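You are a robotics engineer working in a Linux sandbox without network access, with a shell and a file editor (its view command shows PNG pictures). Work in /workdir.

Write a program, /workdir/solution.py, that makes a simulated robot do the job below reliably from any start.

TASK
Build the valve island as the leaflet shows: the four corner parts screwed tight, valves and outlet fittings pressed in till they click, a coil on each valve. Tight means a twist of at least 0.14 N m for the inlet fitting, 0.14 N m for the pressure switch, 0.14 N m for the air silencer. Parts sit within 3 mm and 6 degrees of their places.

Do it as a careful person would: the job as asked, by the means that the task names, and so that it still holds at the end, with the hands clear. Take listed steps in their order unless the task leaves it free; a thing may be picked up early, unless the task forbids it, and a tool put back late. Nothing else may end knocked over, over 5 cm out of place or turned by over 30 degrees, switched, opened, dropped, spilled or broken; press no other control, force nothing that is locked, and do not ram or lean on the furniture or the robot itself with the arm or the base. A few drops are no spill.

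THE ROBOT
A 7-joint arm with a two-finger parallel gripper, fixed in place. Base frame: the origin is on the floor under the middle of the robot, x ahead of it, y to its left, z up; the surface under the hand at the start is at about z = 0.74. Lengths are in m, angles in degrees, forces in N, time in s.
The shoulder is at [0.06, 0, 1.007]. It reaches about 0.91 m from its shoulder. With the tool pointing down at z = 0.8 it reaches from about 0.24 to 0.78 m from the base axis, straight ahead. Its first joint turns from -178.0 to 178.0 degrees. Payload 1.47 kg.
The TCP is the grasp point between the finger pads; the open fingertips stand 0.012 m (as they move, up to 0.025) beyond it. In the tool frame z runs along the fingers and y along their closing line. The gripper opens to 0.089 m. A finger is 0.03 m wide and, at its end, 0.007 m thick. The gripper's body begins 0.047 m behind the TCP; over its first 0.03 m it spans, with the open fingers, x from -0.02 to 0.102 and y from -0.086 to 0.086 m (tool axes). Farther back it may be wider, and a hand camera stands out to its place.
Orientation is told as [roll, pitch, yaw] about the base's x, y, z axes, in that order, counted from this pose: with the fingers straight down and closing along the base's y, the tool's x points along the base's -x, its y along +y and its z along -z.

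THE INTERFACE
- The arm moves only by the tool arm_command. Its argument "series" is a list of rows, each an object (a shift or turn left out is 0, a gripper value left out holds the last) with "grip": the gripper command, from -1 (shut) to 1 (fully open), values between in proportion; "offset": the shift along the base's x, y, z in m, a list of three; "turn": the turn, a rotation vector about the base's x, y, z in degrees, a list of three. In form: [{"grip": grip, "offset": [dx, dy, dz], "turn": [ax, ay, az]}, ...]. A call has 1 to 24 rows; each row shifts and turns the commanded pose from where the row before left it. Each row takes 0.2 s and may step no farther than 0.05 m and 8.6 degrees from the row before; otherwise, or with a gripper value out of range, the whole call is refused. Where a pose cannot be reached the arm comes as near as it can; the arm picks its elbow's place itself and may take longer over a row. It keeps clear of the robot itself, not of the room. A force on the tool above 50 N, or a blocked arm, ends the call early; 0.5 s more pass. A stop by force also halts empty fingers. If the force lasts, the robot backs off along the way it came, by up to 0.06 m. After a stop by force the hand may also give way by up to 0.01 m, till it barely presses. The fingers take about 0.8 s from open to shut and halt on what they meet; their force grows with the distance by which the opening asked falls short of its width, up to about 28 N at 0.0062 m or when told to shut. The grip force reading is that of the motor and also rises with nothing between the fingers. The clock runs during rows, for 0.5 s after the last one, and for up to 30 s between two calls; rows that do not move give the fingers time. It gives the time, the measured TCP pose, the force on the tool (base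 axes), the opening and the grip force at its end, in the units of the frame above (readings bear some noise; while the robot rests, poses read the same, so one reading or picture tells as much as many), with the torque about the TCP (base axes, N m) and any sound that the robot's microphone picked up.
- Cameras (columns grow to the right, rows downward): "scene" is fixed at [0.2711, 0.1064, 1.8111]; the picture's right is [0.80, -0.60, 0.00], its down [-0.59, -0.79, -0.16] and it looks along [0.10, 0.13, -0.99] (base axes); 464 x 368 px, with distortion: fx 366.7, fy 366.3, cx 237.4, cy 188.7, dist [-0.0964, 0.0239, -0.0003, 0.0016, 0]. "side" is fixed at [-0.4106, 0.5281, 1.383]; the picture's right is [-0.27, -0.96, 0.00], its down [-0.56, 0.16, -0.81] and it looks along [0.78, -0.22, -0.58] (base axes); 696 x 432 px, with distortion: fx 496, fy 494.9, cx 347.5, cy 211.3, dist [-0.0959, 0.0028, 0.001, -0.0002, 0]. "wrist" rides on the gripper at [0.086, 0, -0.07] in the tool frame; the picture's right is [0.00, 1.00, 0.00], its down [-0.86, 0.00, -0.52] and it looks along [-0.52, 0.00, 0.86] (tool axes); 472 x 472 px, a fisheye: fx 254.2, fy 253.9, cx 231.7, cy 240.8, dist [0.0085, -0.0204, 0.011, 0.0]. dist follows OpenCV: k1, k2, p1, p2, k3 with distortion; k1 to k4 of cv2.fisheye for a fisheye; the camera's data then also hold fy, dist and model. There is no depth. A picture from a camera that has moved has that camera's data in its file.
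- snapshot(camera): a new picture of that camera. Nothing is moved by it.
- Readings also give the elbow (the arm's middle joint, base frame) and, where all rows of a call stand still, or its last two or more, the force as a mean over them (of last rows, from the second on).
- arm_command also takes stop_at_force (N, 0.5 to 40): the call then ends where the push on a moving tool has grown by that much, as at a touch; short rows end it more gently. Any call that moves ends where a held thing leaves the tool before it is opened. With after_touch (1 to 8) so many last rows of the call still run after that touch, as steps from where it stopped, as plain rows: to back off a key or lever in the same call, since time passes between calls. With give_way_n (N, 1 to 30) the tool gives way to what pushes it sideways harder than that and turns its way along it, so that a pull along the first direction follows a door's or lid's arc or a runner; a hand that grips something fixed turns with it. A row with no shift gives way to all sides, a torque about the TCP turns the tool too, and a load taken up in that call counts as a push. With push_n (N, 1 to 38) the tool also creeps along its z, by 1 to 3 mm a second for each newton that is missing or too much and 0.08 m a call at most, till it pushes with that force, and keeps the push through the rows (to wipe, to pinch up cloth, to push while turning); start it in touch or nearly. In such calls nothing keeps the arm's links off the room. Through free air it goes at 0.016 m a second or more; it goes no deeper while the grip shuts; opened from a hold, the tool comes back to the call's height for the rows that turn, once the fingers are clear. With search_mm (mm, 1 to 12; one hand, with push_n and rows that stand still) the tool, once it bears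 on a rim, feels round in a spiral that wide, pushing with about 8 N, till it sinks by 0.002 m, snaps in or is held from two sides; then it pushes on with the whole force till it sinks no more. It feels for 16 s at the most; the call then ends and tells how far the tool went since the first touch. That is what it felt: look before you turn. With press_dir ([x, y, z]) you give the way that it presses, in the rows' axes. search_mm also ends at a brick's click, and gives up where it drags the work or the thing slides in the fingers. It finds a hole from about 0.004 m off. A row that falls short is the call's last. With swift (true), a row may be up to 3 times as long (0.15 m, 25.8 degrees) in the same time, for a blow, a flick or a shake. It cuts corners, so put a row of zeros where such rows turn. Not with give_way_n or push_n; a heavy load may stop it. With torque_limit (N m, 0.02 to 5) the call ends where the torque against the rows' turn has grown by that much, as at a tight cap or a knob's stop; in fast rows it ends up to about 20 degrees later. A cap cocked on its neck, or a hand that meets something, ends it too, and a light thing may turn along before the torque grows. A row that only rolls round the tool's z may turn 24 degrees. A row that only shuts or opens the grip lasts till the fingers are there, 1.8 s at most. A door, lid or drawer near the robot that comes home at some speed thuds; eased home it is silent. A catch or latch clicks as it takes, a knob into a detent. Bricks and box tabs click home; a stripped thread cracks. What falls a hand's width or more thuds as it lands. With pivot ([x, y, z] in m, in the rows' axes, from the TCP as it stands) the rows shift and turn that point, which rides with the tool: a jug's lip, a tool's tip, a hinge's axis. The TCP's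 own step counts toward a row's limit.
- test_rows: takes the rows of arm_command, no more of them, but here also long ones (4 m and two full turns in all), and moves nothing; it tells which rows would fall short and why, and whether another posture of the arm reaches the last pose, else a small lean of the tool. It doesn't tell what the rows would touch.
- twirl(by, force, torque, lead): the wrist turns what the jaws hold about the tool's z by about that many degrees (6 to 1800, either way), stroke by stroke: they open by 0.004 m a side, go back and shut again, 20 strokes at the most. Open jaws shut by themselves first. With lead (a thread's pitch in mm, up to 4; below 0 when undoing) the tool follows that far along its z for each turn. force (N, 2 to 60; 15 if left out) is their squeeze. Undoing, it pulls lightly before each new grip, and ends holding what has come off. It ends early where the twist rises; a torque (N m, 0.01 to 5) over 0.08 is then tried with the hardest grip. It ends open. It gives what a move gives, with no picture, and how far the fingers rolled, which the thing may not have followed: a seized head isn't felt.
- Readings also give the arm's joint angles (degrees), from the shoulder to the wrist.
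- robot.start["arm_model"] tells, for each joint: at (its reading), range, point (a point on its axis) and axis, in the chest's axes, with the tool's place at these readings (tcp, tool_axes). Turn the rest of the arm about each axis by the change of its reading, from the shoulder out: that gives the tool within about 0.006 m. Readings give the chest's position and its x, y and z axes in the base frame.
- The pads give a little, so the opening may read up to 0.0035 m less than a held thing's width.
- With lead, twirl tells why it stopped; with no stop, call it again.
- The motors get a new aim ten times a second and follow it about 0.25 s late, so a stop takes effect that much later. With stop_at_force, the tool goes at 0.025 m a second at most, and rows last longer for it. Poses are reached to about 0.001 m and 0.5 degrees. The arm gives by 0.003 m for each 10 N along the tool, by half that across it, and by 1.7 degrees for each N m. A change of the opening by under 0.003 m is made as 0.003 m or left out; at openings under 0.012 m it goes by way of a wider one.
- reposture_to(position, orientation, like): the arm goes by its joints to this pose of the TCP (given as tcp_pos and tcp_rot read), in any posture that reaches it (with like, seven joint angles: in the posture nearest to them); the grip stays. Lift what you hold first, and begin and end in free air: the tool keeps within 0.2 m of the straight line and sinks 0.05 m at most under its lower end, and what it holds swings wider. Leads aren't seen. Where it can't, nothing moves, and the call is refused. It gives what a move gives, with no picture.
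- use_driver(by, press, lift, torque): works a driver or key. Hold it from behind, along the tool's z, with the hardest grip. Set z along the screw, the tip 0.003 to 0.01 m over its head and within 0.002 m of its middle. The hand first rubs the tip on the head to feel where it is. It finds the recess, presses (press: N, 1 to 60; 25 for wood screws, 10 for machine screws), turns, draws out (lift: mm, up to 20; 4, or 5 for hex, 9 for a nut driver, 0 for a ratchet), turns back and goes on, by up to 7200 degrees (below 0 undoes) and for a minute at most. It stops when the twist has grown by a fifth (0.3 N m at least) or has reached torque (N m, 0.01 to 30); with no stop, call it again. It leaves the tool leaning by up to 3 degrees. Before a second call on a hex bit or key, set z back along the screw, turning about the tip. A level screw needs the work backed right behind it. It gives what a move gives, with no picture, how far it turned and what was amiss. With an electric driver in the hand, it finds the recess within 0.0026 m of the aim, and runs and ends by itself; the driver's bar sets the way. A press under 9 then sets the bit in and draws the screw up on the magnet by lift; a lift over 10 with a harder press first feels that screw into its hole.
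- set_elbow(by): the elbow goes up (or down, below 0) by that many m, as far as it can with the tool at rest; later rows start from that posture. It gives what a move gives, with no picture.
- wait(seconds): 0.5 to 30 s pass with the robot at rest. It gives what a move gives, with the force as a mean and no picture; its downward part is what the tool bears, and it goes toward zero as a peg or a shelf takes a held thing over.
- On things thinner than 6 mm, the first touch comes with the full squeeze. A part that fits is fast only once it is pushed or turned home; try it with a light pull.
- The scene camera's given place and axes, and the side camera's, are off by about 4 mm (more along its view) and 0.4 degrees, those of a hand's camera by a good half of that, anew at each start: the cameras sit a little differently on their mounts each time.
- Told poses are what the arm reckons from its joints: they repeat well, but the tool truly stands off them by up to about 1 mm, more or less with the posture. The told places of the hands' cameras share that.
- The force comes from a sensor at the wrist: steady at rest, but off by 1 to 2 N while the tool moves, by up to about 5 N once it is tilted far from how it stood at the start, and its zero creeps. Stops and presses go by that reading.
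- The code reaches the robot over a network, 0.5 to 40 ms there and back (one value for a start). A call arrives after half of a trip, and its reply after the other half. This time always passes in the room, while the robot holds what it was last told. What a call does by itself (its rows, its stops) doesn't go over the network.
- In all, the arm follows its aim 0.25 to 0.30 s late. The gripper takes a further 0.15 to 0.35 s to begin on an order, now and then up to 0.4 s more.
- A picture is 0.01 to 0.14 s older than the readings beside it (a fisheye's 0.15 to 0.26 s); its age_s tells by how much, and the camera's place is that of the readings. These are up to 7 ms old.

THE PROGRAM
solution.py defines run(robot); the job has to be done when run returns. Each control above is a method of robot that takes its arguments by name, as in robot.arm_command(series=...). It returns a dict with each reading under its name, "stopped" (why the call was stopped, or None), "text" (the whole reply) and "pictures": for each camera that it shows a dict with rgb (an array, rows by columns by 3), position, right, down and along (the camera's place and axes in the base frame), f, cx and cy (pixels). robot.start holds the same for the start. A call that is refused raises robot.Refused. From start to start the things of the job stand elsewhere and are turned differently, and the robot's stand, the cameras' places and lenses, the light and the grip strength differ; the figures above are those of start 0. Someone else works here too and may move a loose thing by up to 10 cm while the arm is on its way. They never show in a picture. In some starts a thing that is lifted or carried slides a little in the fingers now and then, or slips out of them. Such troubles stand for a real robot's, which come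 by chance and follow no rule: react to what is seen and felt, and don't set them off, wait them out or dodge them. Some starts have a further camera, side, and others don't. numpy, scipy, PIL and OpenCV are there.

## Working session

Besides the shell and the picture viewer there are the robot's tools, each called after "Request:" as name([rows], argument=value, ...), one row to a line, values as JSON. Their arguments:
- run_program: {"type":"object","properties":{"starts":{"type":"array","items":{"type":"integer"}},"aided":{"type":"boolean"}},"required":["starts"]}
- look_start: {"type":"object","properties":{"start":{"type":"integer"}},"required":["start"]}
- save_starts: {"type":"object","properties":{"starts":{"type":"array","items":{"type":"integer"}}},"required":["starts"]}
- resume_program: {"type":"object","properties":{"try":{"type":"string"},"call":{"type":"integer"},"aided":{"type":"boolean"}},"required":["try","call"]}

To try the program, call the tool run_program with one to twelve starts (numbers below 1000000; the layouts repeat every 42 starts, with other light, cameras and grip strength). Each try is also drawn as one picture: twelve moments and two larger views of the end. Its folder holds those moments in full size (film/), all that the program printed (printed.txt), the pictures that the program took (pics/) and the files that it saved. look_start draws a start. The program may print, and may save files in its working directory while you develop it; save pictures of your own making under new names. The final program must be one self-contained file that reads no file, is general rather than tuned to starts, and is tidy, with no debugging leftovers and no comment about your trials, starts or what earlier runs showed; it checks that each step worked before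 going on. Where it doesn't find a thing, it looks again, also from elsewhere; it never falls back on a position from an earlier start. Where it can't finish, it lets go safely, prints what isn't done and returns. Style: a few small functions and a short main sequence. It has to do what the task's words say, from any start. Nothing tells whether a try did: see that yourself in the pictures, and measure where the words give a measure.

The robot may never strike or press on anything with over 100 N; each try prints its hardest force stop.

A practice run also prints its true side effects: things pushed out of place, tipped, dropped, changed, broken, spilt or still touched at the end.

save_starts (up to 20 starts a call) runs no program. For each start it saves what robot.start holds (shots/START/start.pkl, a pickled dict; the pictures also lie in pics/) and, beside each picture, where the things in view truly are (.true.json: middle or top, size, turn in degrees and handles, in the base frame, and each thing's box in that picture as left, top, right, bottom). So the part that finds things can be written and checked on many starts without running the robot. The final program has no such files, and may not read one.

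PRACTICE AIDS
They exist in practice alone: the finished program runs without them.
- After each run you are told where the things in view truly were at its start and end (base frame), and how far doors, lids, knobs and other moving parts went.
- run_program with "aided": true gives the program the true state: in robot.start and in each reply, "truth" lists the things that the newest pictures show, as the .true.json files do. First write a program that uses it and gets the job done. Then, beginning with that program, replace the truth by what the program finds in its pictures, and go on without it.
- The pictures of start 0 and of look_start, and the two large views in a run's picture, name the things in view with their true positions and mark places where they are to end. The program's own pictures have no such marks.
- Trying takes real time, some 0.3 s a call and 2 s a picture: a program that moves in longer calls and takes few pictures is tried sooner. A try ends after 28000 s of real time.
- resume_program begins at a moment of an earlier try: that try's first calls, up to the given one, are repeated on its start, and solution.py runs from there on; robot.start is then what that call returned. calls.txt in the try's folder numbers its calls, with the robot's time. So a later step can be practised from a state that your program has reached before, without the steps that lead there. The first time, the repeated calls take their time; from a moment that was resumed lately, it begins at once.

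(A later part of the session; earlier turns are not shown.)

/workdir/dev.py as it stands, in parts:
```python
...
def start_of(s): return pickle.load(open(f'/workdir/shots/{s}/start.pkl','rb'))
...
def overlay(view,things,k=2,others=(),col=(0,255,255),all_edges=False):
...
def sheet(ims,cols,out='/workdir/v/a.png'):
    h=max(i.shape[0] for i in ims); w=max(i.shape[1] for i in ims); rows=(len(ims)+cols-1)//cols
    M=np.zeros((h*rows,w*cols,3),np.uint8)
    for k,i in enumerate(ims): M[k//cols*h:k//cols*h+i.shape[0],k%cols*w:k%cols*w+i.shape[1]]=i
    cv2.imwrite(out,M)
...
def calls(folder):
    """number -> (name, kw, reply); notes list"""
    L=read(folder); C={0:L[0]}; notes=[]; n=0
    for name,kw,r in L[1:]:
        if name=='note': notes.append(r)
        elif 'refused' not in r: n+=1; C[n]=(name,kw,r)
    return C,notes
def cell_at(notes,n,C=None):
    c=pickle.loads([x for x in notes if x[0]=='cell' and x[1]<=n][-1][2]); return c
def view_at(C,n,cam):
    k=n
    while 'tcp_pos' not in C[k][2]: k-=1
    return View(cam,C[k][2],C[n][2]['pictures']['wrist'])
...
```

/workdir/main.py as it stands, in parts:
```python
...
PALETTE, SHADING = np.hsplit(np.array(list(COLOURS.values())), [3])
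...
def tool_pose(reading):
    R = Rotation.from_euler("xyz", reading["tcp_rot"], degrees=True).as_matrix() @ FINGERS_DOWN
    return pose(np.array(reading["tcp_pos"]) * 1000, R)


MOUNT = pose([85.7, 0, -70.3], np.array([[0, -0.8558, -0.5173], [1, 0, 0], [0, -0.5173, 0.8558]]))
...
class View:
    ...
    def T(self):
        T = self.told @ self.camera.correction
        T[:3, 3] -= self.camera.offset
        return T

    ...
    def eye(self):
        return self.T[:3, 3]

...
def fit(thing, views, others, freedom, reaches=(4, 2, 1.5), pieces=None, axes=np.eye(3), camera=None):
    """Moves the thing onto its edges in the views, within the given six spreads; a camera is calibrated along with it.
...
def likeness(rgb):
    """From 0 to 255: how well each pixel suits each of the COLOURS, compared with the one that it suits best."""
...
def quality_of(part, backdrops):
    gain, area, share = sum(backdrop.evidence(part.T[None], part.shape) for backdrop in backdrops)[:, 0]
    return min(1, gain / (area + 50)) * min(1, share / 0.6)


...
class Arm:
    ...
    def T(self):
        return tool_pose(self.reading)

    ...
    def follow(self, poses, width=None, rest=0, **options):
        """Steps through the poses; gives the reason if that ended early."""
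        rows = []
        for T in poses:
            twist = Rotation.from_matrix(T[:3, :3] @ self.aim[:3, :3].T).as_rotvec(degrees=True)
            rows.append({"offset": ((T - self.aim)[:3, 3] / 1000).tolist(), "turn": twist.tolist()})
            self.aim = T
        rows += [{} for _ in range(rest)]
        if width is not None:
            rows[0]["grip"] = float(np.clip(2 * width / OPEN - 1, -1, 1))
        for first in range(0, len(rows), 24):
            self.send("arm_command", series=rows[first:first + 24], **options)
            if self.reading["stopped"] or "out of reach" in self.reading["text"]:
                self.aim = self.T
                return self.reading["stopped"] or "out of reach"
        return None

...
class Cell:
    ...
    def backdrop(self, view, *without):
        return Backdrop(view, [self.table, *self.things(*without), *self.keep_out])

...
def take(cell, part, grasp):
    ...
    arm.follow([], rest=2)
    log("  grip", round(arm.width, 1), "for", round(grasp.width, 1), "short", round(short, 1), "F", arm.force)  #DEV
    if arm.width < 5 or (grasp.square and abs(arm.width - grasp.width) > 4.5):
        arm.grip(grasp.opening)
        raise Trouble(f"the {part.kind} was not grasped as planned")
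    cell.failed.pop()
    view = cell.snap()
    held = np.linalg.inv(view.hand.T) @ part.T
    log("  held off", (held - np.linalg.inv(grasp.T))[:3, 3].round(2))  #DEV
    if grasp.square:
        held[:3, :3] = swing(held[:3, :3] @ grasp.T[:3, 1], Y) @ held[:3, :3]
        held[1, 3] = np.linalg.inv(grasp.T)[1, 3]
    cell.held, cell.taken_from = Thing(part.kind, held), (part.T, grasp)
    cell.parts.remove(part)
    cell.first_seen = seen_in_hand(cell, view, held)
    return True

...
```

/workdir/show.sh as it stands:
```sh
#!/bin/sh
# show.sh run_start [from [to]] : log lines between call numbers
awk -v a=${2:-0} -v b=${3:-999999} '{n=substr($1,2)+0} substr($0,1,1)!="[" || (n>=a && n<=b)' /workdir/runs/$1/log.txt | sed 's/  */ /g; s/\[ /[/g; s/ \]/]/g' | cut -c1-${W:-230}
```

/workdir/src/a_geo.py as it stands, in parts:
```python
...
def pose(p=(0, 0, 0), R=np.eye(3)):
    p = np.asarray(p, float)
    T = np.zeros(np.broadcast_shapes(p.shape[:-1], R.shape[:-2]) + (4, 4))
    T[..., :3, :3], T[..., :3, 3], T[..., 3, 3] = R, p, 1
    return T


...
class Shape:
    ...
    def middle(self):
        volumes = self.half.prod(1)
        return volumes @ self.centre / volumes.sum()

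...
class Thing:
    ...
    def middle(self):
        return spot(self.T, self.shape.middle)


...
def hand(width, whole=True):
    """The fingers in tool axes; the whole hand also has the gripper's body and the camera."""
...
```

View /workdir/v/a.png

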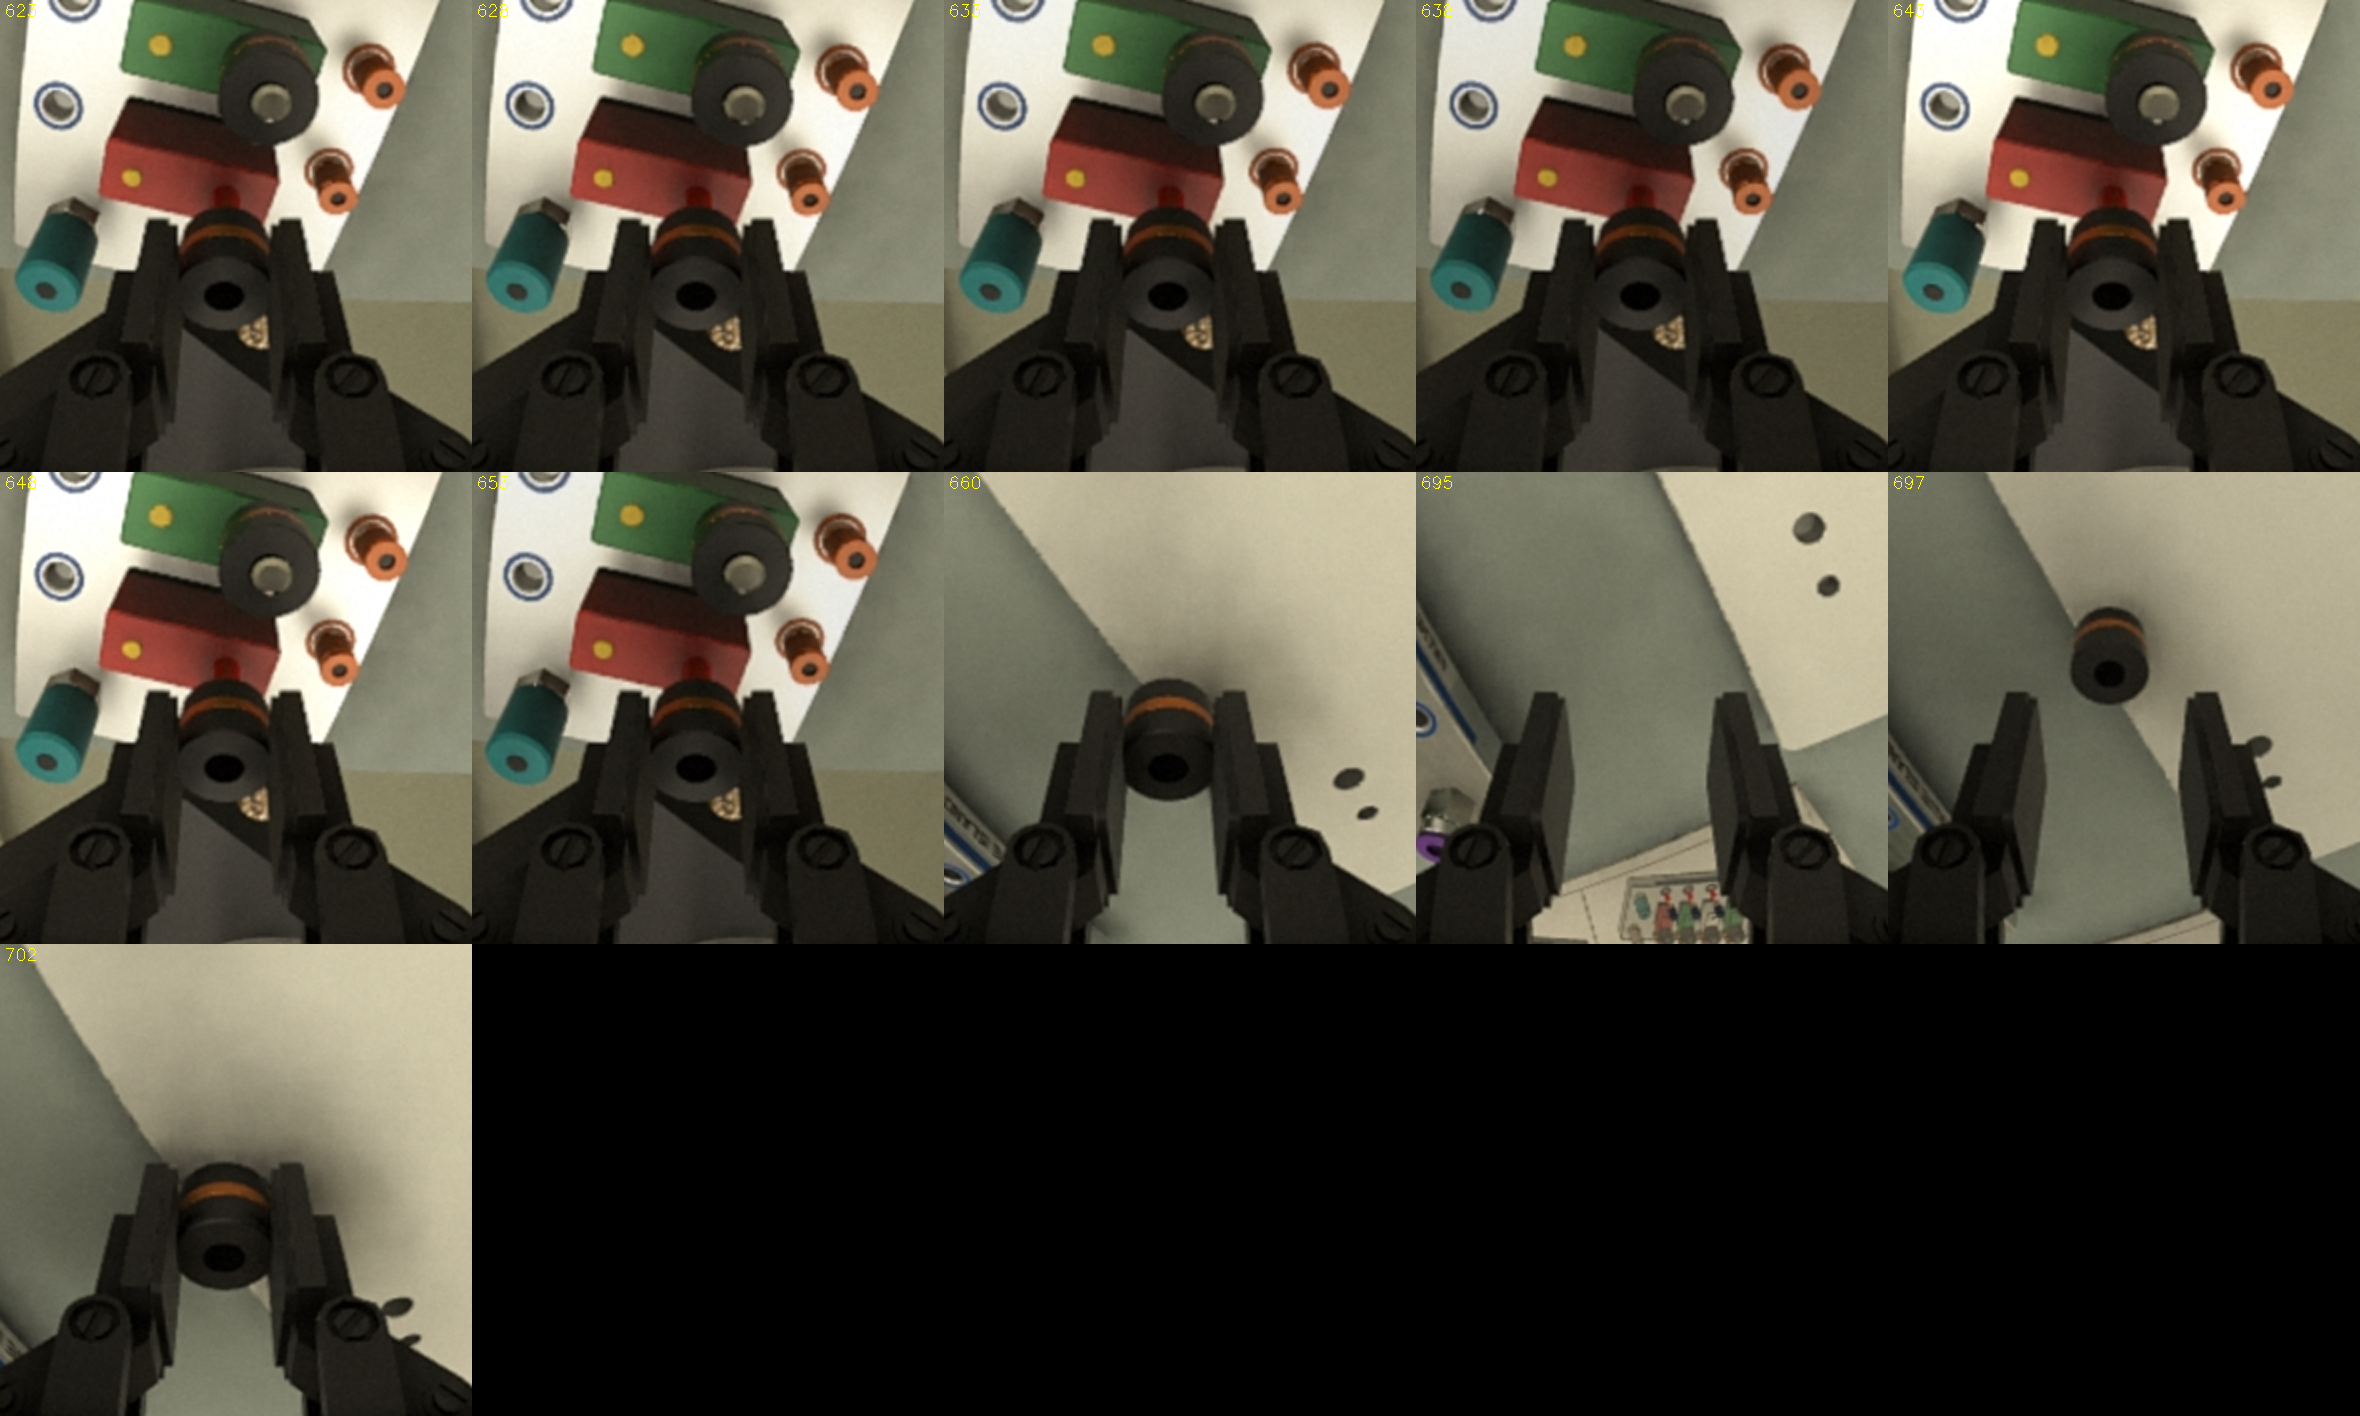

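```bash
cd /workdir && for s in 4 5 8; do ./show.sh 017_start$s | grep "held off" | sed 's/held off//' | tr '\n' ' '; echo; done; cat > t4.py <<'EOF'
from dev import *
C,N=calls('runs/017_start4')
c=cell_at(N,693)
o=np.array(c.camera.offsets); print(len(o),c.camera.offset,o.mean(0),o.std(0)); print(o[::12].round(2))
p=[p for p in c.parts if p.kind=='coil'][0]; print(p.T.round(3))
print(np.array([C[702][2]['pictures']['wrist'][k] for k in ('right','down','along')]))
v=view_at(C,702,c.camera); print(v.hand.T.round(3)); print(tool_pose(C[701][2]).round(3))
EOF
python t4.py
```

```text
[49 105]  [-0.1 0.43 0.17] [68 144]  [-1.85 -0.57 -0.53] [91 272]  [-1.56 -1.26 0.45] [113 322]  [-0.48 -1.11 0.19] [134 364]  [-1.48 -1.47 0.45] [161 488]  [-3.69 -0.6 -0.65] [183 590]  [-3.42 0.8 0.] [206 710]  [-4.46 0.6 -0.3] [237 760]  [-3.04 -0.38 -0.55] [268 809]  [-3.83 0.07 0.04] [299 863]  [-1.49 1.32 -1.05] [316 889]  [-1.27 1.16 -0.68] [338 924]  [-4.43 0.34 0.16] [369 976]  [-3.61 -1.05 -1.91] [478 1216]  [-1.69 1.02 -1.06] [501 1256]  [-2.19 0.78 -0.89] [524 1298]  [-1.43 0.69 -0.82] [548 1343]  [-2.7 -1.44 -0.81] [569 1377]  [-2.76 -1.04 -1.68] [591 1417]  [-1.9 1.51 -2.72] [612 1456]  [-3.92 -1.08 -0.37] [702 1660]  [-3.96 -0.85 0.48] [743 1752]  [-2.82 -0.16 0.37] [766 1802]  [-2.89 -1.29 -0.55] [788 1845]  [-3.27 1.49 -2.54] [813 1895]  [-3.63 0.36 -1.35] [838 1950]  [-4.13 0.68 -1.1] [854 1981]  [-2.18 0.99 -0.58] [893 2070]  [-1.42 1. 0.1] [910 2100]  [-2.76 -0.39 0.71] [949 2181]  [-2.99 0.05 1.08] [966 2207]  [-3.85 0.03 -0.59] [991 2258]  [-3.95 0.04 -0.08] [1008 2284]  [-4. -0.52 0.09] 
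[47 102]  [-0.07 -0.12 0.36] [70 241]  [0.25 0.48 0.28] [109 328]  [-0.06 -0.18 1.03] [127 363]  [0.68 -0.31 0.37] [150 479]  [0.33 0.52 -0.2] [166 510]  [0.42 0.65 0.07] [186 546]  [-0.63 0.07 -0.4] [209 670]  [0.17 0.18 0.01] [228 709]  [-0.55 -0.67 0.28] [253 820]  [-0.29 0.09 -0.57] [276 858]  [-0.33 -0.34 -1.48] [299 896]  [-0.01 -0.28 -0.71] [338 984]  [-0.04 -0.36 -0.24] [363 1032]  [-0.96 -0.89 -0.48] [387 1077]  [1.45 0.06 -0.67] [410 1117]  [1.02 0.23 -0.49] [433 1156]  [0.82 0.01 -0.7] [456 1197]  [0.75 0.1 -0.63] [479 1238]  [-0.59 -0.85 -0.83] [500 1271]  [-0. -1.04 -1.77] [554 1384]  [-0.5 0.32 -1.48] [575 1429]  [-0.35 0.28 0.04] [621 1531]  [0.15 -0.74 -0.23] [643 1577]  [-1.46 0.1 -0.99] [661 1609]  [0.35 -0.61 -0.08] [683 1653]  [-0.43 0.29 -2.41] [706 1725]  [-0.07 -0.61 -0.91] [725 1783]  [-0.59 -0.38 -0.53] [741 1839]  [-0.17 -0.37 -0.43] [761 1871]  [-0.37 -0.2 0.02] [788 1981]  [0.7 -1.25 -1.33] [805 2032]  [0.01 -0.37 0.09] [824 2060]  [-0.32 -0.47 -0.86] [876 2190]  [0.21 -0.26 0.08] [896 2231]  [-0.39 0.32 -0.2] [914 2262]  [0.02 -0.37 -0.41] 
[49 104]  [0.14 -0.3 0.08] [66 135]  [-0.01 0.26 0.17] [89 276]  [0.75 -0.5 0.57] [107 313]  [0.41 0.07 -0.42] [129 354]  [0.57 0.41 -0.32] [152 474]  [-0.1 0.36 -0.07] [174 577]  [0.07 0.4 0.48] [198 684]  [0.1 0.22 -0.6] [221 723]  [-0.17 0.37 -0.83] [244 761]  [0.6 -0.18 -0.49] [267 804]  [0.09 -0. -0.99] [283 834]  [-0.25 0.14 -0.26] [300 863]  [0.23 -0.36 -0.42] [323 903]  [0.28 0.47 -1.02] [346 945]  [-0.05 0.76 -0.87] [369 985]  [0.48 0.33 -0.15] [392 1027]  [0.94 0.03 -0.65] [415 1070]  [0.6 0.91 -0.57] [436 1114]  [-0.65 0.71 -0.78] [453 1158]  [-0.05 0.75 0.09] [470 1183]  [-0.08 0.41 -0.14] [491 1219]  [-0.26 1.14 -1.56] [512 1269]  [-1.13 -0.15 -1.46] [537 1324]  [0.26 0.28 0.4] [560 1364]  [0.2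 -0.15 -1.11] [583 1405]  [0.43 -0.16 -1.04] [606 1445]  [0.04 -0.12 -0.27] [629 1497]  [0.57 -0.13 -0.58] [646 1524]  [0.03 -0.25 -0.32] [663 1554]  [0.06 0.61 -0.4] 
203 [ 0.6879891  -2.03656432 -1.55580942] [-0.0643294  -0.64449708 -1.52224343] [1.60508318 1.48648794 0.41097277]
[[ 1.19 -2.28 -1.5 ]
 [ 1.42  0.71 -1.65]
 [-2.63 -0.89 -1.85]
 [-1.1  -3.69 -1.6 ]
 [ 0.49  0.86 -1.59]
 [-2.79 -0.96 -1.55]
 [-1.98  0.22 -1.25]
 [ 0.83 -0.54 -2.44]
 [-2.85 -2.09 -1.25]
 [ 1.22  0.15 -1.5 ]
 [ 1.54  0.19 -1.55]
 [ 2.13 -0.99 -1.8 ]
 [ 0.96 -3.3  -1.6 ]
 [ 1.19 -2.98 -1.4 ]
 [-2.69 -0.99 -1.55]
 [ 1.08  0.72 -1.55]
 [ 0.98 -3.   -1.45]]
[[ 9.74000e-01  2.26000e-01 -0.00000e+00  1.78349e+02]
 [-2.26000e-01  9.74000e-01  0.00000e+00  4.75139e+02]
 [ 0.00000e+00 -0.00000e+00  1.00000e+00  7.55708e+02]
 [ 0.00000e+00  0.00000e+00  0.00000e+00  1.00000e+00]]
[[-0.2927  0.9562  0.0012]
 [ 0.8184  0.2498  0.5175]
 [ 0.4944  0.1523 -0.8558]]
[[-9.56000e-01 -2.93000e-01 -0.00000e+00  1.73836e+02]
 [-2.93000e-01  9.56000e-01  1.00000e-03  4.74388e+02]
 [-0.00000e+00  1.00000e-03 -1.00000e+00  7.87563e+02]
 [ 0.00000e+00  0.00000e+00  0.00000e+00  1.00000e+00]]
[[-9.560e-01 -2.920e-01  0.000e+00  1.772e+02]
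 [-2.920e-01  9.560e-01  0.000e+00  4.742e+02]
 [ 0.000e+00  0.000e+00 -1.000e+00  7.874e+02]
 [ 0.000e+00  0.000e+00  0.000e+00  1.000e+00]]
```

```bash
cd /workdir && cat > t4.py <<'EOF'
from dev import *
import sys
for s in range(1,9):
    C,N=calls(f'runs/017_start{s}')
    A,b,rot=[],[],[]; last=None
    for n in sorted(C):
        name,kw,r=C[n]
        if 'tcp_pos' in r: last=r
        if name=='snapshot' and 'wrist' in r['pictures']:
            d=r['pictures']['wrist']; told=pose(np.array(d["position"]) * 1000, np.array([d["right"], d["down"], d["along"]]).T)
            T=tool_pose(last); A.append(np.c_[np.eye(3),T[:3,:3]]); b.append((told-T@MOUNT)[:3,3]); rot.append(Rotation.from_matrix((T@MOUNT)[:3,:3].T@told[:3,:3]).as_rotvec(degrees=True))
    A=np.vstack(A); b=np.concatenate(b); x=np.linalg.lstsq(A,b,rcond=None)[0]; res=(A@x-b).reshape(-1,3)
    c=cell_at(N,100)
    print(s,len(rot),'base',x[:3].round(2),'tool',x[3:].round(2),'res',res.std(0).round(2),'rot',np.mean(rot,0).round(2),np.std(rot,0).round(2),'corr',(MOUNT[:3,:3]@c.camera.correction[:3,3]).round(2),Rotation.from_matrix(c.camera.correction[:3,:3]).as_rotvec(degrees=True).round(2),'off',c.camera.offset.round(2))
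    del C,N
for s in range(40):
    r=start_of(s); d=r['pictures']['wrist']; told=pose(np.array(d["position"]) * 1000, np.array([d["right"], d["down"], d["along"]]).T); T=tool_pose(r)
    print(s,(np.linalg.inv(T)@told)[:3,3].round(1),end='; ')
print([k for k in d], [k for k in r])
EOF
python t4.py
```

```text
1 456 base [ 0.89 -0.72  1.13] tool [-0.04 -0.02  1.2 ] res [0.16 0.16 0.16] rot [-0.03  0.01 -0.01] [0.05 0.05 0.04] corr [-0.81  0.1  -0.29] [-0.02  0.11 -0.12] off [ 0.86 -0.71 -0.06]
2 181 base [-1.23 -0.56 -0.16] tool [-0.05  0.01 -0.06] res [0.14 0.18 0.17] rot [ 0.01 -0.03  0.02] [0.05 0.05 0.03] corr [-1.9  -0.35 -0.56] [-0.26 -0.04  0.38] off [-1.31 -0.62 -0.06]
3 373 base [ 0.81 -0.84  0.03] tool [-0.02  0.01  0.11] res [0.16 0.17 0.16] rot [-0.02 -0.03 -0.01] [0.05 0.05 0.04] corr [-2.1  -1.11 -1.53] [-0.09  0.09  0.05] off [ 0.93 -0.78 -0.06]
4 302 base [-0.39 -1.27 -0.09] tool [ 2.31 -0.    1.44] res [0.16 0.17 0.16] rot [ 0.03 -0.01 -0.01] [0.07 0.06 0.05] corr [-5.25  0.59 -1.96] [-0.13  0.17  0.02] off [ 0.69 -2.04 -1.56]
5 266 base [-0.06 -1.07 -0.09] tool [-0.04 -0.   -0.02] res [0.16 0.15 0.16] rot [0.01 0.01 0.01] [0.05 0.04 0.03] corr [ 0.73 -0.59  3.62] [-0.22  0.21  0.1 ] off [-0.04 -1.01 -0.12]
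6 186 base [ 1.25  0.63 -0.05] tool [-0.04 -0.    0.05] res [0.17 0.15 0.16] rot [ 0.01  0.01 -0.02] [0.03 0.03 0.03] corr [-1.13  1.83  4.07] [-0.14 -0.06 -0.02] off [ 1.26  0.7  -0.09]
7 203 base [ 0.86 -1.19 -0.15] tool [-0.04  0.   -0.02] res [0.17 0.14 0.16] rot [ 0.05 -0.03  0.02] [0.06 0.07 0.05] corr [-0.1  -0.15  3.32] [-0.21  0.25  0.05] off [ 0.88 -1.24 -0.12]
8 179 base [ 0.32 -1.06 -0.06] tool [-0.04 -0.01  0.02] res [0.17 0.15 0.15] rot [ 0.03 -0.05  0.04] [0.05 0.05 0.04] corr [ 0.7 -1.4  2.2] [ 0.14 -0.07  0.16] off [ 0.32 -1.04 -0.12]
0 [ 85.7  -1.5 -70.1]; 1 [ 84.8  -0.9 -70. ]; 2 [ 87.   -0.1 -69.9]; 3 [ 84.6  -1.  -70.1]; 4 [ 88.4  -1.3 -68.4]; 5 [ 85.8  -0.8 -69.9]; 6 [ 84.6   0.9 -70.3]; 7 [ 84.4  -1.1 -70. ]; 8 [ 85.4  -1.1 -70. ]; 9 [ 86.8   0.8 -70.1]; 10 [ 87.1   0.3 -70.2]; 11 [ 86.1  -0.7 -70.2]; 12 [ 84.2  -0.2 -70.1]; 13 [ 86.5  -0.6 -70.3]; 14 [ 85.   -0.1 -70.2]; 15 [ 85.1  -0.9 -70.2]; 16 [ 85.4   0.8 -70.2]; 17 [ 86.4   0.8 -70. ]; 18 [ 85.6   1.  -70.2]; 19 [ 86.5  -1.  -69.8]; 20 [ 84.3   0.3 -70.2]; 21 [ 85.7   1.5 -70.5]; 22 [ 86.3   0.4 -70.4]; 23 [ 85.1  -1.  -70.1]; 24 [ 86.4   0.8 -70.1]; 25 [ 84.8   0.4 -70.2]; 26 [ 85.1   0.8 -70.5]; 27 [ 86.7   0.7 -70.2]; 28 [ 87.    0.6 -70.5]; 29 [ 86.2   1.1 -70.2]; 30 [ 84.7   0.2 -70.3]; 31 [ 86.4  -0.3 -70.5]; 32 [ 84.7  -0.7 -70.3]; 33 [ 85.2  -1.2 -70. ]; 34 [ 86.6  -0.8 -69.9]; 35 [ 84.8   0.4 -70.1]; 36 [ 84.4   0.2 -69.9]; 37 [ 85.3   0.8 -70.3]; 38 [ 87.1   0.1 -70.5]; 39 [ 85.7  -1.3 -70.3]; ['position', 'right', 'down', 'along', 'f', 'cx', 'cy', 'fy', 'dist', 'model', 'age_s', 'rgb'] ['stopped', 'text', 't', 'tcp_pos', 'tcp_rot', 'contact_force', 'ft_torque', 'width', 'gripper_force', 'joint angles', 'elbow', 'chest position', 'chest axes', 'pictures', 'arm_model']
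```

```bash
cd /workdir && cat > t4.py <<'EOF'
from dev import *
import sys
for s in (2,4,5,8):
    C,N=calls(f'runs/017_start{s}')
    A,b,rot,ns=[],[],[],[]; last=None
    for n in sorted(C):
        name,kw,r=C[n]
        if 'tcp_pos' in r: last=r
        if name=='snapshot' and 'wrist' in r['pictures']:
            d=r['pictures']['wrist']; told=pose(np.array(d["position"]) * 1000, np.array([d["right"], d["down"], d["along"]]).T)
            T=tool_pose(last); A.append(np.c_[np.eye(3),T[:3,:3]]); b.append((told-T@MOUNT)[:3,3]); rot.append(Rotation.from_matrix((T@MOUNT)[:3,:3].T@told[:3,:3]).as_rotvec(degrees=True)); ns.append(n)
    A=np.vstack(A); b=np.concatenate(b); x=np.linalg.lstsq(A,b,rcond=None)[0]; res=(A@x-b).reshape(-1,3)
    k=np.argsort(-np.linalg.norm(res,axis=1))[:4]
    print(s,[(ns[i],res[i].round(2).tolist(),rot[i].round(2).tolist()) for i in k],np.abs(rot).max(0).round(2))
    print(C[ns[5]][2].keys(), C[ns[5]][2]['text'][:300])
    # noise of successive rest readings
    d=[];
    for n in sorted(C)[1:]:
        if C[n][0]=='arm_command' and C[n][1]['series']==[{},{}] and 'tcp_pos' in C[n-1][2]: d.append(np.subtract(C[n][2]['tcp_pos'],C[n-1][2]['tcp_pos'])*1000)
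    print(np.std(d,0).round(3))
    del C,N
EOF
python t4.py
```

```text
2 [(613, [0.3, -0.5, -0.25], [0.04, -0.04, -0.02]), (222, [0.09, -0.55, 0.1], [-0.02, -0.02, 0.01]), (450, [0.16, -0.51, 0.0], [0.02, -0.03, -0.03]), (60, [-0.05, -0.49, -0.2], [-0.03, 0.04, 0.03])] [0.11 0.12 0.11]
dict_keys(['stopped', 'text', 'taken', 'pictures']) taken
[0.128 0.091 0.107]
4 [(893, [0.22, -0.53, -0.43], [0.05, -0.01, -0.05]), (638, [-0.33, -0.41, -0.08], [0.05, -0.07, -0.06]), (548, [-0.08, -0.21, -0.47], [-0.04, 0.09, 0.07]), (874, [0.52, -0.05, 0.02], [0.08, -0.03, -0.02])] [0.15 0.13 0.12]
dict_keys(['stopped', 'text', 'taken', 'pictures']) taken
[0.043 0.057 0.064]
5 [(756, [-0.18, -0.53, -0.07], [0.08, 0.0, -0.03]), (221, [-0.25, 0.13, -0.47], [0.08, 0.04, 0.02]), (232, [-0.38, -0.09, -0.37], [-0.01, -0.03, 0.04]), (18, [-0.11, -0.39, 0.33], [-0.1, -0.03, 0.02])] [0.12 0.1  0.09]
dict_keys(['stopped', 'text', 'taken', 'pictures']) taken
[0.052 0.062 0.07 ]
8 [(167, [0.13, 0.35, -0.33], [0.1, -0.03, 0.06]), (606, [-0.49, 0.05, 0.02], [-0.05, -0.1, 0.0]), (122, [0.08, 0.43, -0.13], [0.1, -0.06, 0.06]), (589, [0.05, -0.18, 0.41], [0.04, -0.02, 0.02])] [0.12 0.17 0.13]
dict_keys(['stopped', 'text', 'taken', 'pictures']) taken
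[0.071 0.062 0.072]
```

```bash
cd /workdir && cat > t4.py <<'EOF'
from dev import *
C,N=calls('runs/017_start4')
c=cell_at(N,391); p=[p for p in c.parts if p.kind=='white valve'][0]
ims=[]
for n in C:
    if C[n][0]=='snapshot' and 391<n<404:
        v=view_at(C,n,c.camera); b=c.backdrop(v,p)
        ims.append(overlay(v,[p],1)); lab=b.likeness.argmax(0); ims.append((PALETTE[lab][...,::-1]*255).astype(np.uint8))
        q=Thing(p.kind,p.T); print(n,round(quality_of(p,[b]),2),round(fit(q,[v],b.things,(4,4,.3,.3,.3,10)),2),(q.T-p.T)[:3,3].round(1))
print(c.camera.white)
sheet(ims,4)
EOF
python t4.py
```

```text
393 0.05 0.98 [-1.8 -1.7  0. ]
395 0.17 0.52 [-0.4 -0.4 -0. ]
397 0.28 0.97 [-1.8 -1.2  0. ]
399 0.6 0.69 [-0.3  0.6 -0. ]
401 0.22 0.18 [-0.4 -0.3  0. ]
403 0.09 0.54 [-0.3 -0.7 -0. ]
[197.95475769 189.42323303 160.85586548]
```

View /workdir/v/a.png

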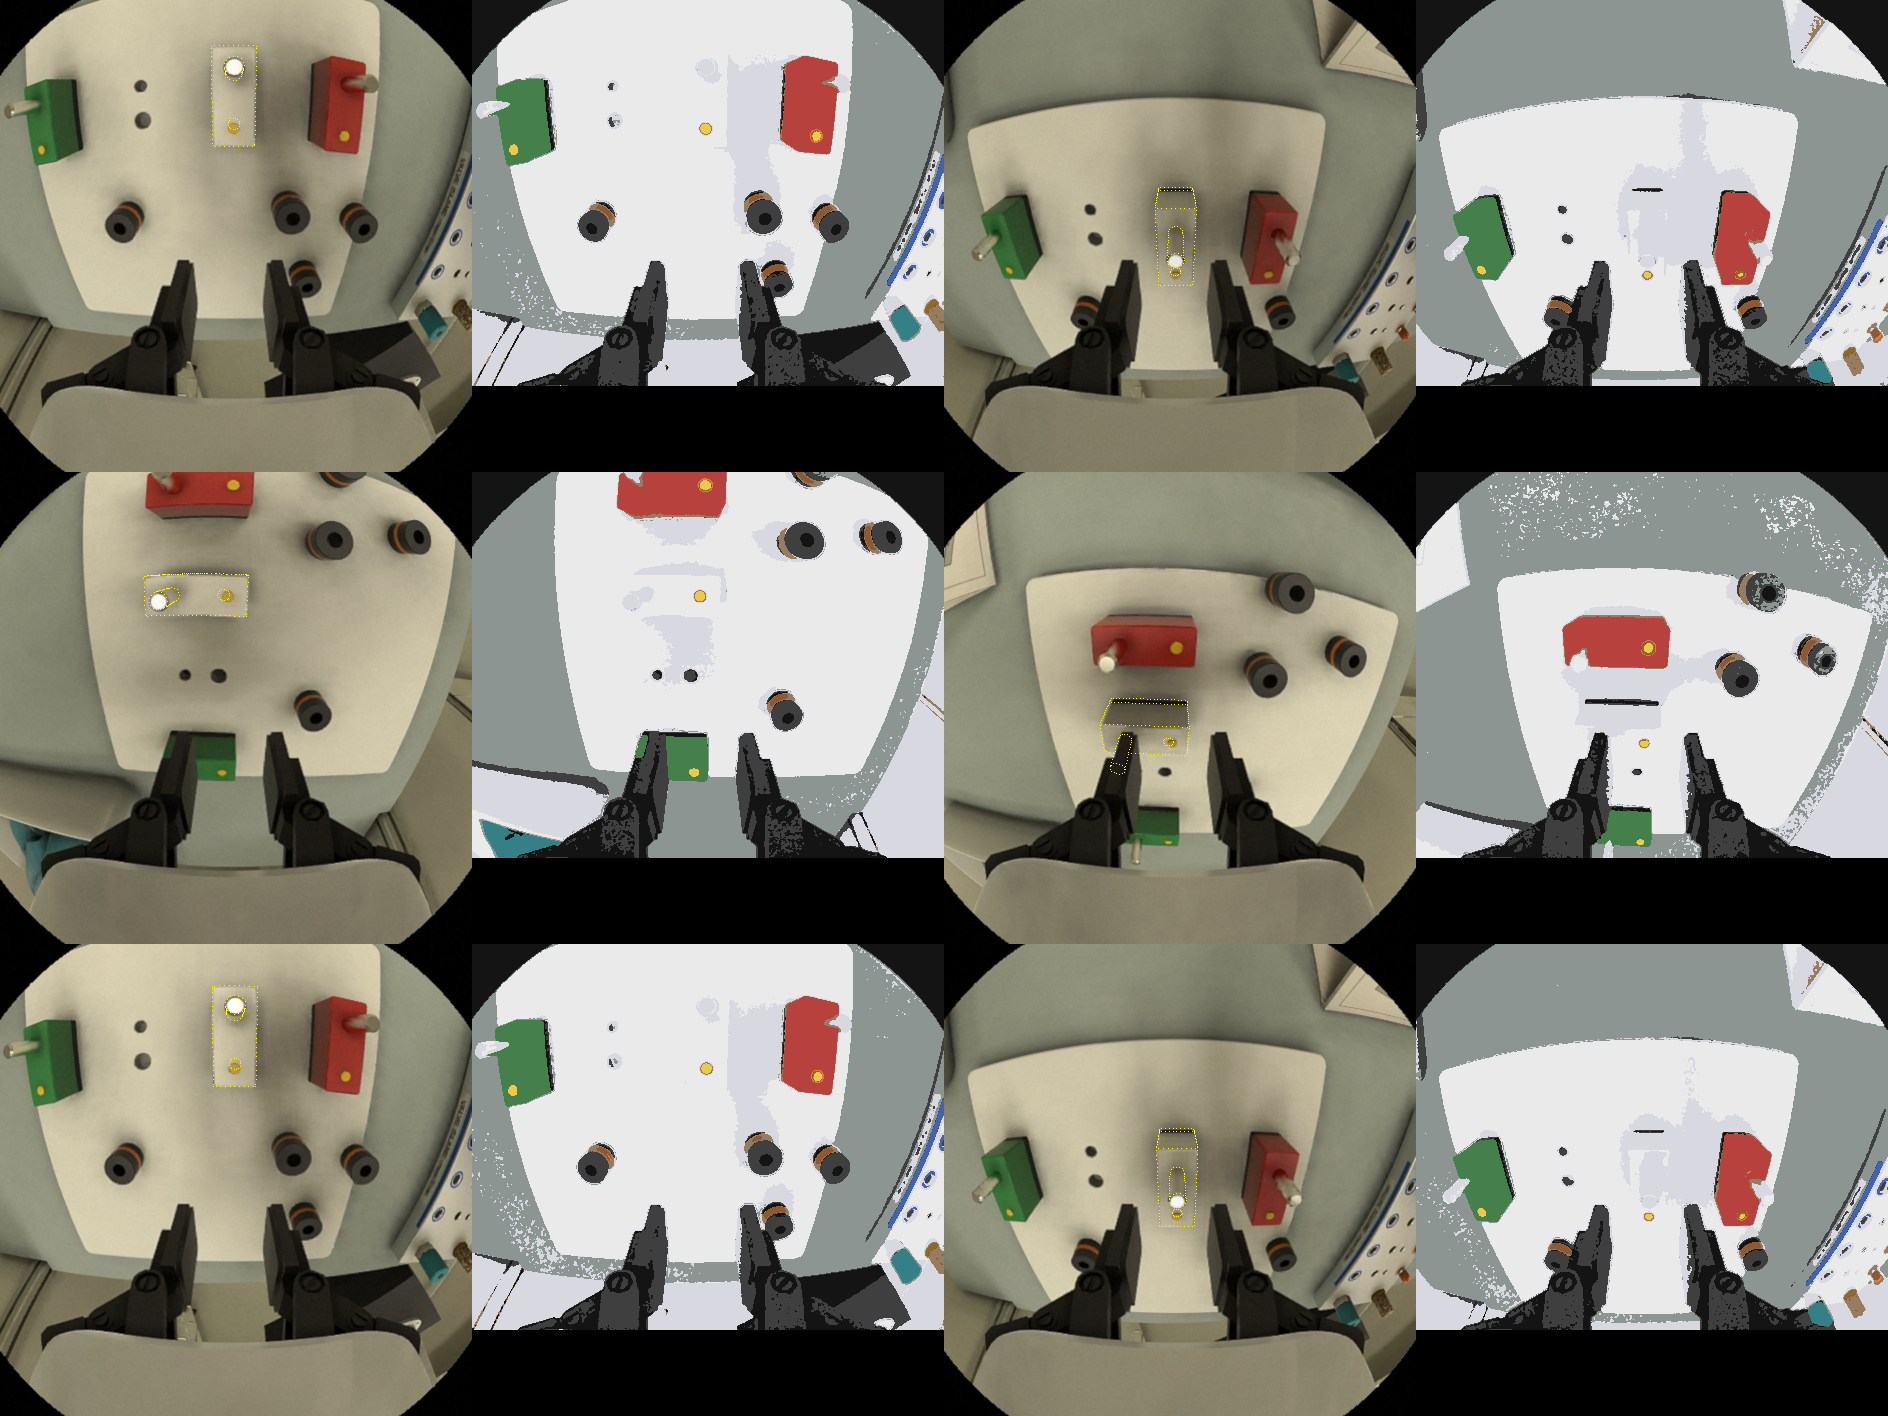

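```bash
cd /workdir && W=330 ./show.sh 017_start5 512 625 | grep -vE "manifold|over|pushed|held off|seated"; W=330 ./show.sh 017_start5 838 900 | grep -vE "manifold|over|pushed|held off|seated";  W=330 ./show.sh 017_start7 541 590 | grep -vE "manifold|over|pushed|held off|seated"
```

```text
[512 1292] MOUNT ('coil', 21, 12, 33.5)
[512 1292] plan coil [208. 348. 751.] up 0.0 cost 0.94 True 34 [69. 385. 771. 245. 0. -25.] -> [75. 546. 783. 65. 0. 65.]
[517 1307] TROUBLE the coil is not where it was
[521 1318] options [(1.87, [410.0, 375.0]), (0.48, [352.0, 436.0])]
[545 1350] survey 6 of 6 coil [208, 348, 751] 0.00 q0.52; blue fitting [504, 246, 747] -0.00 q0.62; blue fitting [411, 64, 747] -0.00 q0.55; blue fitting [521, -41, 747] 0.00 q0.51; coil [-4, 486, 751] 0.00 q0.28
[545 1350] MOUNT ('coil', 21, 12, 33.5)
[545 1350] plan coil [208. 348. 751.] up 0.0 cost 0.9 True 34 [69. 385. 771. 245. 0. -25.] -> [75. 544. 783. 71. 0. 65.]
[549 1376] seen coil [200.6 355.6 751.6] up -0.0 moved 0.8 keep True q [0.4 0.41] [0.69 0.73] [0.69 0.72]
[553 1384] grip 22.3 for 22.4 short 0 F [-0.04 -0.2 0.39]
[558 1395] in hand 0.63 0.62 first [0. 0.1 -0.1] slid [0. 0.1 -0.1] 0.2
[560 1399] set down [0.3 -0.1 -0.8] F [0.2 0.4 1.]
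[563 1404] plan coil [-4. 486. 751.] up 0.0 cost 1.63 True 34 [99. 479. 771. 303. 0. -35.] -> [93. 513. 787. 93. -0. 55.]
[566 1418] elbow 20 26.7 [0.1 -0.4 -0.5]
[570 1421] seen coil [-12. 478.3 751.4] up -0.0 moved 0.6 keep True q [0.66 0.61] [0.69 0.7] [0.67 0.7]
[574 1429] grip 22.1 for 22.4 short 0 F [-1.08 -0.99 -0.62]
[576 1431] TROUBLE no free way
[579 1434] in hand 0.43 0.47 first [0. -0. 0.4] slid [0.1 0. 0.1] -1.7
[581 1438] set down [0.2 0.2 0.] F [-1. -1.1 0.]
[588 1455] options [(1.8, [410.0, 375.0]), (0.38, [352.0, 435.0])]
[612 1490] survey 6 of 6 blue fitting [504, 246, 747] -0.00 q0.71; blue fitting [410, 64, 747] -0.00 q0.54; coil [-4, 486, 751] 0.00 q0.34; blue fitting [520, -41, 747] 0.00 q0.50
[612 1490] MOUNT ('coil', 21, 12, 33.5)
[612 1490] plan coil [219. 514. 767.] up 1.0 cost 0.02 True 34 [73. 538. 787. 65. 0. -0.] -> False
[616 1522] seen coil [220.2 513.8 756.] up 1.0 moved 1.2 keep True q [0.7 0.7] [0.56 0.63] [0.57 0.64]
[620 1531] grip 23.3 for 22.4 short 0 F [-0.37 -0.47 -0.35]
[838 2089] MOUNT ('blue fitting', 63, -52, -9)
[838 2089] TROUBLE no way to take a blue fitting
[841 2121] options [(1.82, [410.0, 375.0]), (0.55, [352.0, 435.0])]
[851 2142] elbow 13 26.8 [-0.6 -0.7 -1.4]
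[867 2157] survey 1 of 1 blue fitting [504, 246, 747] -0.00 q0.72
[867 2157] MOUNT ('blue fitting', 63, -52, -9)
[867 2157] plan blue fitting [504. 246. 747.] up -0.0 cost 1.01 False 25 [29. 507. 766. 109. 0. 0.] -> [19. 525. 783. 279. 0. -0.]
[871 2183] seen blue fitting [519.3 239.1 746.9] up 0.0 moved 0.7 keep True q [0.7 0.71] [0.63 0.73] [0.64 0.69]
[875 2190] grip 13.7 for 19.1 short 0 F [-0.38 -0.63 -0.45]
[880 2202] set down [-0.4 -0. -0.9] F [-0.3 -0.6 -0.2]
[883 2207] plan blue fitting [555. 170. 763.] up 0.0 cost 1.69 True 26 [17. 530. 783. 296. 0. 60.] -> [17. 525. 787. 93. -0. -30.]
[887 2214] seen blue fitting [546.6 186.5 762.9] up 0.002 moved 6.2 keep True q [0.69 0.64] [0.7 0.5] [0.7 0.74]
[887 2214] plan blue fitting [554. 172. 763.] up 0.0 cost 1.68 True 26 [18. 526. 783. 281. -0. 60.] -> [17. 525. 787. 93. -0. -30.]
[891 2224] seen blue fitting [547.1 186.2 762.9] up -0.0 moved 1.0 keep True q [0.64 0.67] [0.7 0.79] [0.69 0.81]
[895 2231] grip 13.7 for 14.0 short 0 F [-2.09 -0.98 -2.24]
[900 2242] in hand 0.62 0.72 first [-0. -0. 0.7] slid [0. 0. -0.1] -0.8
[541 1305] MOUNT ('coil', 21, 12, 33.5)
[541 1305] plan coil [133. 572. 767.] up 1.0 cost 0.0 True 34 [83. 576. 787. 142. 0. 0.] -> False
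[545 1311] TROUBLE the coil is not where it was
[548 1318] options [(1.71, [373.0, 445.0]), (0.55, [441.0, 494.0]), (0.36, [363.0, 447.0])]
[572 1354] survey 6 of 6 blue fitting [496, 126, 747] -0.00 q0.60; coil [110, 493, 751] 0.00 q0.36
[572 1354] MOUNT ('coil', 21, 12, 33.5)
[572 1354] plan coil [143. 629. 767.] up 1.0 cost 0.0 True 34 [83. 634. 787. 64. 0. -0.] -> False
[576 1374] seen coil [142.6 628.4 756.1] up 1.0 moved 0.6 keep True q [0.54 0.57] [0.59 0.63] [0.6 0.63]
[580 1382] grip 23.6 for 22.4 short 0 F [0.75 0.24 0.16]
[588 1396] in hand 0.62 0.64 first [0.1 0. -0.4] slid [0.1 0.1 -0.2] -0.3
```

```bash
cd /workdir && cat > t4.py <<'EOF'
from dev import *
ims=[]
for s,n0,n1,xy in ((5,512,518,(208,348)),(7,541,546,(133,572))):
  C,N=calls(f'runs/017_start{s}')
  c=cell_at(N,n0); p=min(c.parts,key=lambda p:np.hypot(*(p.middle[:2]-xy)))
  for n in C:
    if C[n][0]=='snapshot' and n0<n<n1:
        v=view_at(C,n,c.camera); b=c.backdrop(v,p)
        ims.append(overlay(v,[p],1)); lab=b.likeness.argmax(0); ims.append((PALETTE[lab][...,::-1]*255).astype(np.uint8))
        q=Thing(p.kind,p.T); print(n,round(quality_of(p,[b]),2),round(fit(q,[v],b.things,(4,4,.3,.3,.3,10)),2),(q.T-p.T)[:3,3].round(1))
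  c2=cell_at(N,n1+30); print([(t.kind,t.middle.round().tolist()) for t in c.parts if t.kind=='coil'],[(t.kind,t.middle.round().tolist()) for t in c2.parts if t.kind=='coil'])
sheet(ims,4)
EOF
python t4.py
```

```text
515 0.76 0.68 [-0.1  0.3  0. ]
517 0.01 0.6 [ 0.1 -0.8  0. ]
[('coil', [208.0, 348.0, 751.0]), ('coil', [-4.0, 486.0, 751.0])] [('coil', [208.0, 348.0, 751.0]), ('coil', [-4.0, 486.0, 751.0])]
543 0.73 0.39 [0.2 0.  0. ]
545 -0.93 0.0 [ 0.2 -0.2 -0. ]
[('coil', [110.0, 493.0, 751.0]), ('coil', [133.0, 572.0, 767.0])] [('coil', [143.0, 629.0, 767.0]), ('coil', [110.0, 493.0, 751.0])]
```

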